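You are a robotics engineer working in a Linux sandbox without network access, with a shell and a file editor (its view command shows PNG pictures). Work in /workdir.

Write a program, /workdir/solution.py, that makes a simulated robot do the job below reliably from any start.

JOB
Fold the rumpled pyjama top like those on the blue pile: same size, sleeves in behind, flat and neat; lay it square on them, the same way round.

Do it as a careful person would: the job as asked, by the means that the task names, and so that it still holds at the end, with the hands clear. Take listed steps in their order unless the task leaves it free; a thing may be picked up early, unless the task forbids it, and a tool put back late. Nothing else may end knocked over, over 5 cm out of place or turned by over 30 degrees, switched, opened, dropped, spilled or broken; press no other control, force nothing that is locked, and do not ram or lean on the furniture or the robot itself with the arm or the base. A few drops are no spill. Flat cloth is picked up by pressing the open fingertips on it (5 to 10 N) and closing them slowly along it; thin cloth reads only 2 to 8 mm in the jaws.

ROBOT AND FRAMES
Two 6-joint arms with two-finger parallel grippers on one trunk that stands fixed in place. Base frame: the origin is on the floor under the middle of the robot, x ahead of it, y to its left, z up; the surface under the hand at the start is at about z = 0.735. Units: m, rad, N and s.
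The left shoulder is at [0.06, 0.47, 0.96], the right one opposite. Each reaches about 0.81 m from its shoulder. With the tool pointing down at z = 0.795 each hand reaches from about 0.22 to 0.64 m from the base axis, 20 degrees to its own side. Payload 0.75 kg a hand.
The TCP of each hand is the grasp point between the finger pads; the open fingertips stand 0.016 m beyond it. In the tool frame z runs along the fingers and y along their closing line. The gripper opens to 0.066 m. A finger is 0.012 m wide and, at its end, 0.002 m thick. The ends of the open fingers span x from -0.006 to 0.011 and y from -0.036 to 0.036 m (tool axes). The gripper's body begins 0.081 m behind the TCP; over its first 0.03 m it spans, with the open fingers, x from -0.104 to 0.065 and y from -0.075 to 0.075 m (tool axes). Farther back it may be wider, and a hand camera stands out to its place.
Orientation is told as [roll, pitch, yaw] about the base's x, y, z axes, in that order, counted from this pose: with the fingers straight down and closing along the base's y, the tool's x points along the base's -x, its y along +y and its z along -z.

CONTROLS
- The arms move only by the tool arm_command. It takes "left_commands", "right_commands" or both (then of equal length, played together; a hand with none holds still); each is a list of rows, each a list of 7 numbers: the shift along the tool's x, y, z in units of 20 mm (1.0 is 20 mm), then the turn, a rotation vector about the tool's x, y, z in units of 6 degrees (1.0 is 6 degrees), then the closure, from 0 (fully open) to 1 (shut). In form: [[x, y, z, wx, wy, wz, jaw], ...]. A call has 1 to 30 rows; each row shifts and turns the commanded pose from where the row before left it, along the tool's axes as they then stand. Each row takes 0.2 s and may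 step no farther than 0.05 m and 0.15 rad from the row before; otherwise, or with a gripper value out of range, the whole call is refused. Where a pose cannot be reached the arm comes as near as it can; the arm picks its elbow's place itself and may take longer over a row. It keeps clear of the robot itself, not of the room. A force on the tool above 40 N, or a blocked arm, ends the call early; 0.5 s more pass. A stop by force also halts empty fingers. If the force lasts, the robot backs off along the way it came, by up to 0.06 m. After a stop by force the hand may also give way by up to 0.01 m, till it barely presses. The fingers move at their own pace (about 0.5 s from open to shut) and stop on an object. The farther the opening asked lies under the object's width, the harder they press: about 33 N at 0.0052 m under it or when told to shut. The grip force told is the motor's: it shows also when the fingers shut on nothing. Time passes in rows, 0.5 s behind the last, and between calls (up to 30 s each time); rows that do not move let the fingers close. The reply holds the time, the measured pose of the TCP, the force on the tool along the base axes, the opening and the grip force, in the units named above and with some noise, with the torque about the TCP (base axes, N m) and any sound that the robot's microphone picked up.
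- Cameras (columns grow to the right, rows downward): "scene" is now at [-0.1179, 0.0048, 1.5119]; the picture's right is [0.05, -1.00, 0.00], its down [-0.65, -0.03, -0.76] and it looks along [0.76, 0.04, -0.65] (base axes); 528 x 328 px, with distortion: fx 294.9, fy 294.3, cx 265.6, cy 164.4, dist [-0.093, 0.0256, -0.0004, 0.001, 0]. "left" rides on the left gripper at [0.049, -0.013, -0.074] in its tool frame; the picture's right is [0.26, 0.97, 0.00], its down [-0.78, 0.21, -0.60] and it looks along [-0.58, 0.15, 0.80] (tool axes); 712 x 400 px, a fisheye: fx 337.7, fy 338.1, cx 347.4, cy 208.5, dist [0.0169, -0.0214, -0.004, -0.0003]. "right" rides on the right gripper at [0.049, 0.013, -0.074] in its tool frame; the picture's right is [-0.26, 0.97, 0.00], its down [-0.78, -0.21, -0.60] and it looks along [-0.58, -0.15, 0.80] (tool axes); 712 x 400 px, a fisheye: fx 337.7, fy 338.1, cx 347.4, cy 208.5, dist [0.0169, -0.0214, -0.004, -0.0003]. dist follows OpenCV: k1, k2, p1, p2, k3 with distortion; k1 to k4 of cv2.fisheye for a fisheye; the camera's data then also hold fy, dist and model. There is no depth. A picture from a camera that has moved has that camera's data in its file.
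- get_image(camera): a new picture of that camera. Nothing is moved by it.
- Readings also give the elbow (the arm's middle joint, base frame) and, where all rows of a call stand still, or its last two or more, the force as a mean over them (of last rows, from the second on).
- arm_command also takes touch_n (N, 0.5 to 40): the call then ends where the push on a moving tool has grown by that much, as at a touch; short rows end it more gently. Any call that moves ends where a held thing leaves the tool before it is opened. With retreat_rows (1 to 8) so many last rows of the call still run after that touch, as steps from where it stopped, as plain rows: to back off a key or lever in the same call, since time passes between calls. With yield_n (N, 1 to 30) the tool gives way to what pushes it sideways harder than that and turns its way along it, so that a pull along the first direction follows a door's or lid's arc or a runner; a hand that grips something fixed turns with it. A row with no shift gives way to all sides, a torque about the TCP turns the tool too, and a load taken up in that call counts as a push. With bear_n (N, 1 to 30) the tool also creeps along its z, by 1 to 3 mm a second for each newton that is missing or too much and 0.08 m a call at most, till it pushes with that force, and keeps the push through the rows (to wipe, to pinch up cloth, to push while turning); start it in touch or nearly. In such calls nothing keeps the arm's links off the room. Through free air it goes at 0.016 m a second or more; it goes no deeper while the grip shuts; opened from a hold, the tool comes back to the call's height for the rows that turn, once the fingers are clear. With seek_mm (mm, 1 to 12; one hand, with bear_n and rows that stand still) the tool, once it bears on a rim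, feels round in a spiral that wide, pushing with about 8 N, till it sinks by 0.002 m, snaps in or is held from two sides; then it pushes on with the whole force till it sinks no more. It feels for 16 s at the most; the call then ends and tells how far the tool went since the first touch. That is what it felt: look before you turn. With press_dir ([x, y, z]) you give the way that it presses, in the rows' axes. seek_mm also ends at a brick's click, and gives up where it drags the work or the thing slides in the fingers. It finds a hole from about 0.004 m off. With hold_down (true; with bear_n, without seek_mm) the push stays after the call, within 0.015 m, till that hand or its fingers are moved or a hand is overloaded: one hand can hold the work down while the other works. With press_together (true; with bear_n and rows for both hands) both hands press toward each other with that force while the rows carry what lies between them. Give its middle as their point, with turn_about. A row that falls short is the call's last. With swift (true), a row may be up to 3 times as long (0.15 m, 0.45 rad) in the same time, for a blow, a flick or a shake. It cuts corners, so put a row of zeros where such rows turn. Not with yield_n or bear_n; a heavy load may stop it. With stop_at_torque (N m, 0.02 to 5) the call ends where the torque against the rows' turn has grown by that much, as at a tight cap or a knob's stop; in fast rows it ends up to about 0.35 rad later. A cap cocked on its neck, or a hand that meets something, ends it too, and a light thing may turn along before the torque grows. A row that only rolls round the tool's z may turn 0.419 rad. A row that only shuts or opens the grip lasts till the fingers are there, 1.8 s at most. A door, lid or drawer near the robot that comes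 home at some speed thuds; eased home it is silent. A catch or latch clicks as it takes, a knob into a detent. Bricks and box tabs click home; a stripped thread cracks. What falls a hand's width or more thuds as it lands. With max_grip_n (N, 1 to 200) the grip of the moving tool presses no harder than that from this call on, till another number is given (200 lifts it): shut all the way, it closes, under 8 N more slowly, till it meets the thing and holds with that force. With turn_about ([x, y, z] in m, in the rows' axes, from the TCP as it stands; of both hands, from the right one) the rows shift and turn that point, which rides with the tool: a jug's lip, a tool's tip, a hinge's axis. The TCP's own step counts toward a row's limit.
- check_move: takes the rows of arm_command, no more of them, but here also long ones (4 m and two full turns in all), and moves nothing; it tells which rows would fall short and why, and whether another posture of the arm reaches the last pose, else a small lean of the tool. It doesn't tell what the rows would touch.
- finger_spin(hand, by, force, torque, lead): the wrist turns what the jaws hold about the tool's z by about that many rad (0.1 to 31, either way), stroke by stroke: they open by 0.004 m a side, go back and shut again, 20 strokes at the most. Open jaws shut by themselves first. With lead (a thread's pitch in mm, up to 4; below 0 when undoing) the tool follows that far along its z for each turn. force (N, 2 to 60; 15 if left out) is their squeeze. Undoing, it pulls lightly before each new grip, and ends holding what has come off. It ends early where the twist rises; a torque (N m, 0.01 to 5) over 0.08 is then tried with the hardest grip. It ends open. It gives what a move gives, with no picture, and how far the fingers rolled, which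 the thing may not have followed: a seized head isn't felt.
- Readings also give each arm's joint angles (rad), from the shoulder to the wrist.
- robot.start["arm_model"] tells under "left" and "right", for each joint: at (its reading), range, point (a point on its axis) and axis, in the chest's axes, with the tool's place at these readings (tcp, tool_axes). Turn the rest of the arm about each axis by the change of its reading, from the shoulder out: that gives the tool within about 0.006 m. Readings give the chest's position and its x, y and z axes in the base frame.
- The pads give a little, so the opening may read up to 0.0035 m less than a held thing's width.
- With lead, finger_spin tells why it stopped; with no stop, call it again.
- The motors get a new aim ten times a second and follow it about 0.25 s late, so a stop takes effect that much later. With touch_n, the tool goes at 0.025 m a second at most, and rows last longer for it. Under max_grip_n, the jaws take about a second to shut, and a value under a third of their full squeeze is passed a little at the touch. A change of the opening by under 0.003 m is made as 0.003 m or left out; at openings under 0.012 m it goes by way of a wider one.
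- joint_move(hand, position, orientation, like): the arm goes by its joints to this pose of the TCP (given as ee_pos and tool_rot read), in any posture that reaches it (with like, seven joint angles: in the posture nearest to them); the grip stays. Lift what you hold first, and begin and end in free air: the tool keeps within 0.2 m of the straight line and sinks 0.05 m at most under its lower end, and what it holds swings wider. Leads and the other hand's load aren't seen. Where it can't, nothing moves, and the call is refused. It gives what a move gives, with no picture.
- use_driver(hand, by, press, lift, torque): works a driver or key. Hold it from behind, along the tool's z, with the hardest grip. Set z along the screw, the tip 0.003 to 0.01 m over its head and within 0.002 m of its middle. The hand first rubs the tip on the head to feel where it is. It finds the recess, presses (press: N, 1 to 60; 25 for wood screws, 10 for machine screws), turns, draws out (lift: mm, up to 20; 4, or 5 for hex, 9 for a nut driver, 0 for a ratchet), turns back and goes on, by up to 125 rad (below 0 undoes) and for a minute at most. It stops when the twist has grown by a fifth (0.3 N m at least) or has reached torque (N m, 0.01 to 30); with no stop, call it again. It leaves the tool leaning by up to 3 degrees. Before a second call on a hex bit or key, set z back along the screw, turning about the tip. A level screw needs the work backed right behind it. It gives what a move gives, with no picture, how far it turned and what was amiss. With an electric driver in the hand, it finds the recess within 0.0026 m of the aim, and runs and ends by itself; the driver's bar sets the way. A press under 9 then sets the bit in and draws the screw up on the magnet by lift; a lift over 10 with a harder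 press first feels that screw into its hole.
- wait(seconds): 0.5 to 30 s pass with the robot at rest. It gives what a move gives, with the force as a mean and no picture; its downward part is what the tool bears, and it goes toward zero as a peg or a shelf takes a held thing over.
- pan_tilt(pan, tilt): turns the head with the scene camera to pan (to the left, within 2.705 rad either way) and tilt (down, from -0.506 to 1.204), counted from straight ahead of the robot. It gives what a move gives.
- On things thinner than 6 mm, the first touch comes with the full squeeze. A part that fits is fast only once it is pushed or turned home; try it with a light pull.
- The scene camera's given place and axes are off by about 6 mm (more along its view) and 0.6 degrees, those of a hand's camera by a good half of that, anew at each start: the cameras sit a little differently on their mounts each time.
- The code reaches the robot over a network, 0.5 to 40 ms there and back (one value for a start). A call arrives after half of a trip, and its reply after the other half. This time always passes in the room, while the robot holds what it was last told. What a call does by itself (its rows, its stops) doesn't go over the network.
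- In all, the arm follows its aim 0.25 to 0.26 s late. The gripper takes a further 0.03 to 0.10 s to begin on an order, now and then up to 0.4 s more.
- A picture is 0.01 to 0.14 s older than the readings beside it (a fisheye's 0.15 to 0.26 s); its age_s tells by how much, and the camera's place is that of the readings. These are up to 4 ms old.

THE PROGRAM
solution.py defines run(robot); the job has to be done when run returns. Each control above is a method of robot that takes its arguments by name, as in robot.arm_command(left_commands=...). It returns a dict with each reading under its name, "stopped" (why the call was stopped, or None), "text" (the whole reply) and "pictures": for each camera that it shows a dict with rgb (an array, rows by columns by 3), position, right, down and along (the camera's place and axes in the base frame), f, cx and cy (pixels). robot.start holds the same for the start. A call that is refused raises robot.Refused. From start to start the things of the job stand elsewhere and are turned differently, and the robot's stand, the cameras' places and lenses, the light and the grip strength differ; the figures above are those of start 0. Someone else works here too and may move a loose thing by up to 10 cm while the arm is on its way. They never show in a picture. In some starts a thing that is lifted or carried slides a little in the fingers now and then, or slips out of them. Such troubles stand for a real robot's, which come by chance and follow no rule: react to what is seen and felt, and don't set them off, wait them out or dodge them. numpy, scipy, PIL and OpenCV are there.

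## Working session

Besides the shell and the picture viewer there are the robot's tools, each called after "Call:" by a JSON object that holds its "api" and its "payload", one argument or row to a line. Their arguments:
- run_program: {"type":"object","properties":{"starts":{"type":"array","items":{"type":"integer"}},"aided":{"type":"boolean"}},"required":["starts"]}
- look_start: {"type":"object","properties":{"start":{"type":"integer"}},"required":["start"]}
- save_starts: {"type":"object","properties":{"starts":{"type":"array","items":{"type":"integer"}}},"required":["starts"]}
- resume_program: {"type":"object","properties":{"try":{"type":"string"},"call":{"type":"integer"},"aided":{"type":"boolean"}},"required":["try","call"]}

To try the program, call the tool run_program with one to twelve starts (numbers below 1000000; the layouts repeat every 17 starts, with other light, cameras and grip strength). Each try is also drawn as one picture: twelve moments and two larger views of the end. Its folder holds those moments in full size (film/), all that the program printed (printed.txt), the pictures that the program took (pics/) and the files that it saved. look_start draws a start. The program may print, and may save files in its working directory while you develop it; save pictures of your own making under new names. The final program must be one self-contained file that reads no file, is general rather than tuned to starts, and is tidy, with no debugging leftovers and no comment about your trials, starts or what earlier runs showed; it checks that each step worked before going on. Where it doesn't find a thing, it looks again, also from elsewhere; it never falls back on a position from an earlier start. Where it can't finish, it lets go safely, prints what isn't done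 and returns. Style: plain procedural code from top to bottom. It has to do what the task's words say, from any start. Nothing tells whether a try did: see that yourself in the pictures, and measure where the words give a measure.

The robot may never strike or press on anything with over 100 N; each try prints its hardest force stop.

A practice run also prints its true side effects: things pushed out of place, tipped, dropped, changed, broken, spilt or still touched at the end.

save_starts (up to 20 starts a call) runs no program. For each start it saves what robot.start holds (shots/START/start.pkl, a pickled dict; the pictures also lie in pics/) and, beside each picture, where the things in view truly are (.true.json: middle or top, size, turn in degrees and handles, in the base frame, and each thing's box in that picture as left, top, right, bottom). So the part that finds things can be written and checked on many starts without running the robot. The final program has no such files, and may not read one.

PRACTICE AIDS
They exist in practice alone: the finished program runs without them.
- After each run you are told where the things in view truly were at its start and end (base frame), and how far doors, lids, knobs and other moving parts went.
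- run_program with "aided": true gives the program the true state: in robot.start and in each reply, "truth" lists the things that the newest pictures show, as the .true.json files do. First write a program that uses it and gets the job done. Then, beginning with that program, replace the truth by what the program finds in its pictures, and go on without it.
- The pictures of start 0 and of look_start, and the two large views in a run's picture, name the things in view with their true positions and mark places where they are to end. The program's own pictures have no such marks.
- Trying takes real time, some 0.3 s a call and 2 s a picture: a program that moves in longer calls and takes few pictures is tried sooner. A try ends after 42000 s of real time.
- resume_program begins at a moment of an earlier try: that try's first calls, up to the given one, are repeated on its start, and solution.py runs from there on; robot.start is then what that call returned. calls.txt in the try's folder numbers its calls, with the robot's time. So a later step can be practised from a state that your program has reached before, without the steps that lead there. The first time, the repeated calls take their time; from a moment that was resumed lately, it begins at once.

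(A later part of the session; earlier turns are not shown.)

View /workdir/pics/a.png

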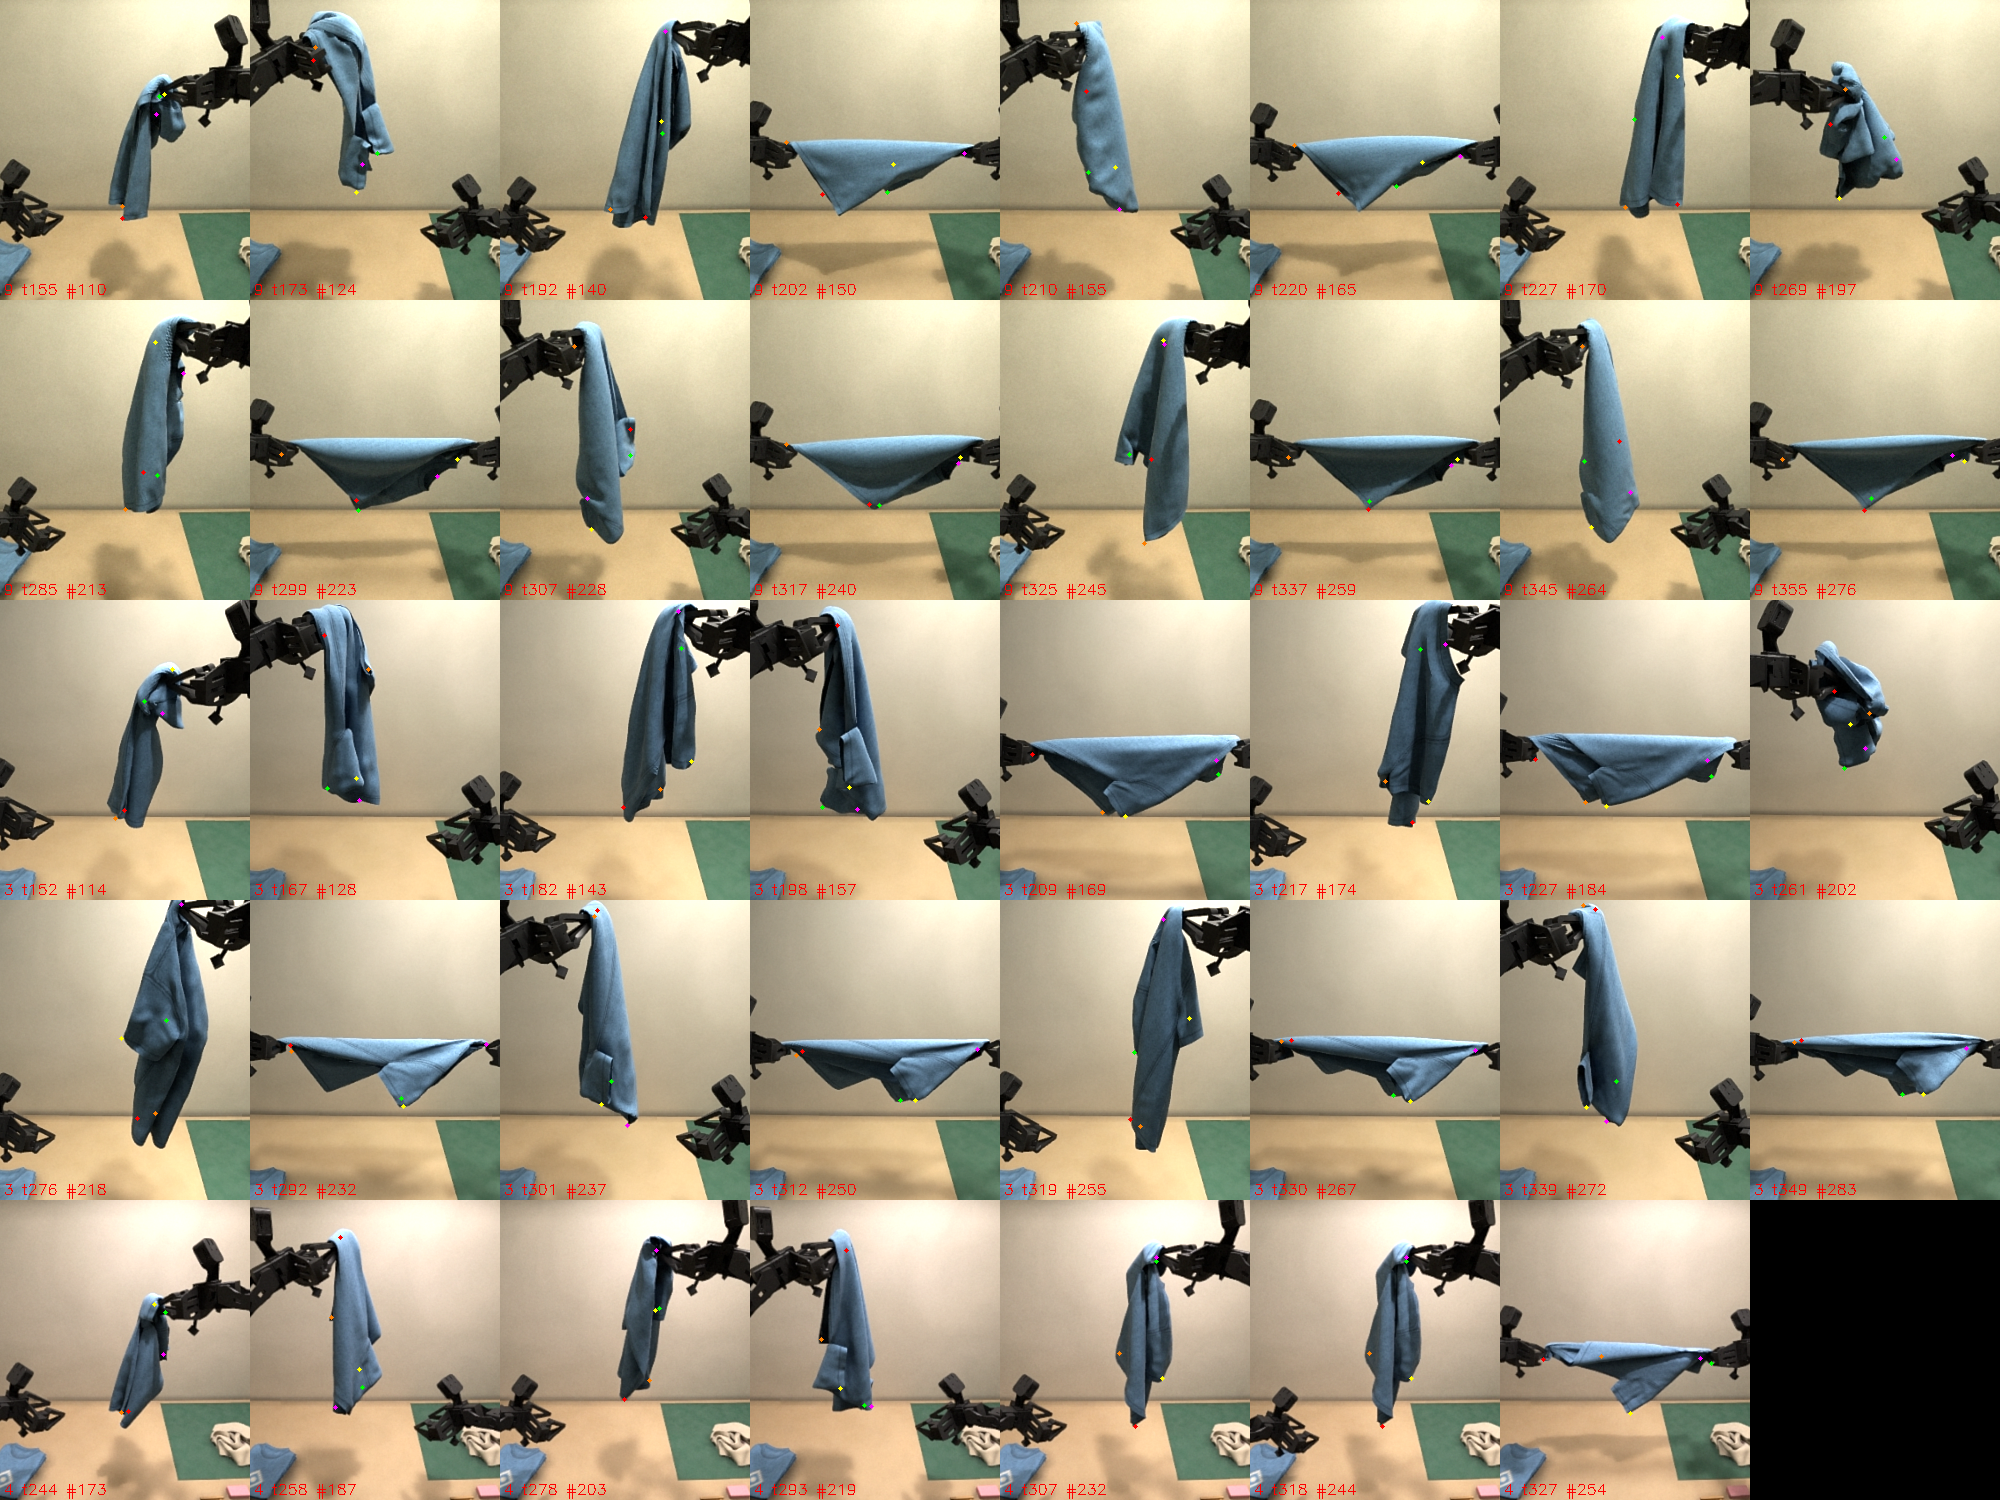

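```bash
cd /workdir/dev; cat sv.py; cat fits.py; X='(0.2,0.72)' Y='(-0.4,0.28)' CELL=0.0017 COLS=5 python3 sv.py 34 6:130:140 6:205:215 4:55:60 4:135:165 1:300:310 1:50:82 10:65:96 3:50:82 9:55:85
```

```text
# sv.py RUN START[:from:to] ... : top views of all survey pictures (hands parked), with truth corners
exec(open('/workdir/dev/tst.py').read())
ims=[]; r=int(sys.argv[1]); cell=float(os.environ.get('CELL',0.002)); X=eval(os.environ.get('X','(0.22,0.76)')); Y=eval(os.environ.get('Y','(-0.38,0.26)'))
for arg in sys.argv[2:]:
    s,*rng=arg.split(':'); a,b=(float(rng[0]),float(rng[1])) if rng else (0,1e9)
    run=f'/workdir/runs/{r:03d}_start{s}'; st=pickle.load(open(run+'/state.pkl','rb')); L=open(run+'/log.txt').read().split('\n')
    for i,l in enumerate(L[:-1]):
        m=re.search(r"^ *([\d.]+).*pic \['(\w+_scene)'\](.*)",l)
        if not m or not a<=float(m.group(1))<=b or not re.search(r'\d (pile \{|square)',L[i+1]): continue
        nums=[float(x) for x in re.findall(r'-?\d+\.?\d*',m.group(3).split('pile')[0])]
        im=top_view(remounted(load(f'{run}/pics/{m.group(2)}.png'),st['mount']),np.array(nums[:15]).reshape(5,3) if len(nums)>=15 else None,x=X,y=Y,cell=cell,z=float(os.environ.get('ZZ',0.74)))
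        cv2.putText(im,f'{s} t{float(m.group(1)):.0f} #{m.group(2)[:3]}',(3,14),0,0.5,(255,0,0)); ims.append(im)
sheet(ims,int(os.environ.get('COLS',6)))
# fits.py RUN START:t0:t1 ... : surveys with the fit drawn (folded from env FOLD or guessed from the log)
exec(open('/workdir/dev/tst.py').read())
def note(*a): pass
ims=[]; r=int(sys.argv[1])
for arg in sys.argv[2:]:
    s,*rng=arg.split(':'); a,b=(float(rng[0]),float(rng[1])) if rng else (0,1e9)
    run=f'/workdir/runs/{r:03d}_start{s}'; L=open(run+'/log.txt').read().split('\n'); name=None; n=0
    for i,l in enumerate(L[:-1]):
        m=re.search(r"^ *([\d.]+).*pic \['(\w+_scene)'\](.*)",l)
        if m: name=m.group(2); t=float(m.group(1)); nums=[float(x) for x in re.findall(r'-?\d+\.?\d*',m.group(3).split('pile')[0])]
        m=re.search(r"^ *[\d.]+ +\d+ pile .*array\(\[(.*)\]\).*float64\((.*)\)",l)
        if m: pile=dict(centre=np.array([float(x) for x in m.group(1).split(',')]),angle=float(m.group(2)))
        if '< spread_heap' in l: n=0
        if '< turn_over' in l and 'True' in l[-8:]: n=1
        if not re.search(r'^ *[\d.]+ +\d+ fit ',l) or not a<=t<=b: continue
        folded=(-1,1) if 'widths' in L[i+1] else (-1,) if n else ()
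        state.update(pickle.load(open(run+'/state.pkl','rb'))); state.update(pile=pile,stacked=False)
        pic=remounted(load(f'{run}/pics/{name}.png'),state['mount']); z=0.738
        mask,blue=cloth_map(pic,z); mask=largest(ndimage.binary_opening(mask&~pile_shadow(pic,pile,z,0.012),np.ones((3,3))))
        fit=fit_top(mask,folded,-np.pi/2+0.3*(not n))
        im=map_image(pic); P,_,_=outline_samples(folded)
        for q in cellxy(on_top(fit,fit.get('points',P))): im[q[1],q[0]]=(255,0,0)
        if len(nums)>=15:
            for k,q in enumerate(np.array(nums[:15]).reshape(5,3)): cv2.circle(im,tuple(int(v) for v in cellxy(q[:2])),2,COL[k],-1)
        im=np.ascontiguousarray(im[::-1,::-1][70:355,200:520])
        for k,x in enumerate((f'{s} t{t:.0f} '+shows(fit)).split('\n')): cv2.putText(im,x,(3,11+12*k),0,0.38,(0,0,0))
        ims.append(im)
sheet(ims,int(os.environ.get('COLS',5)))
(1224, 2005, 3)
```

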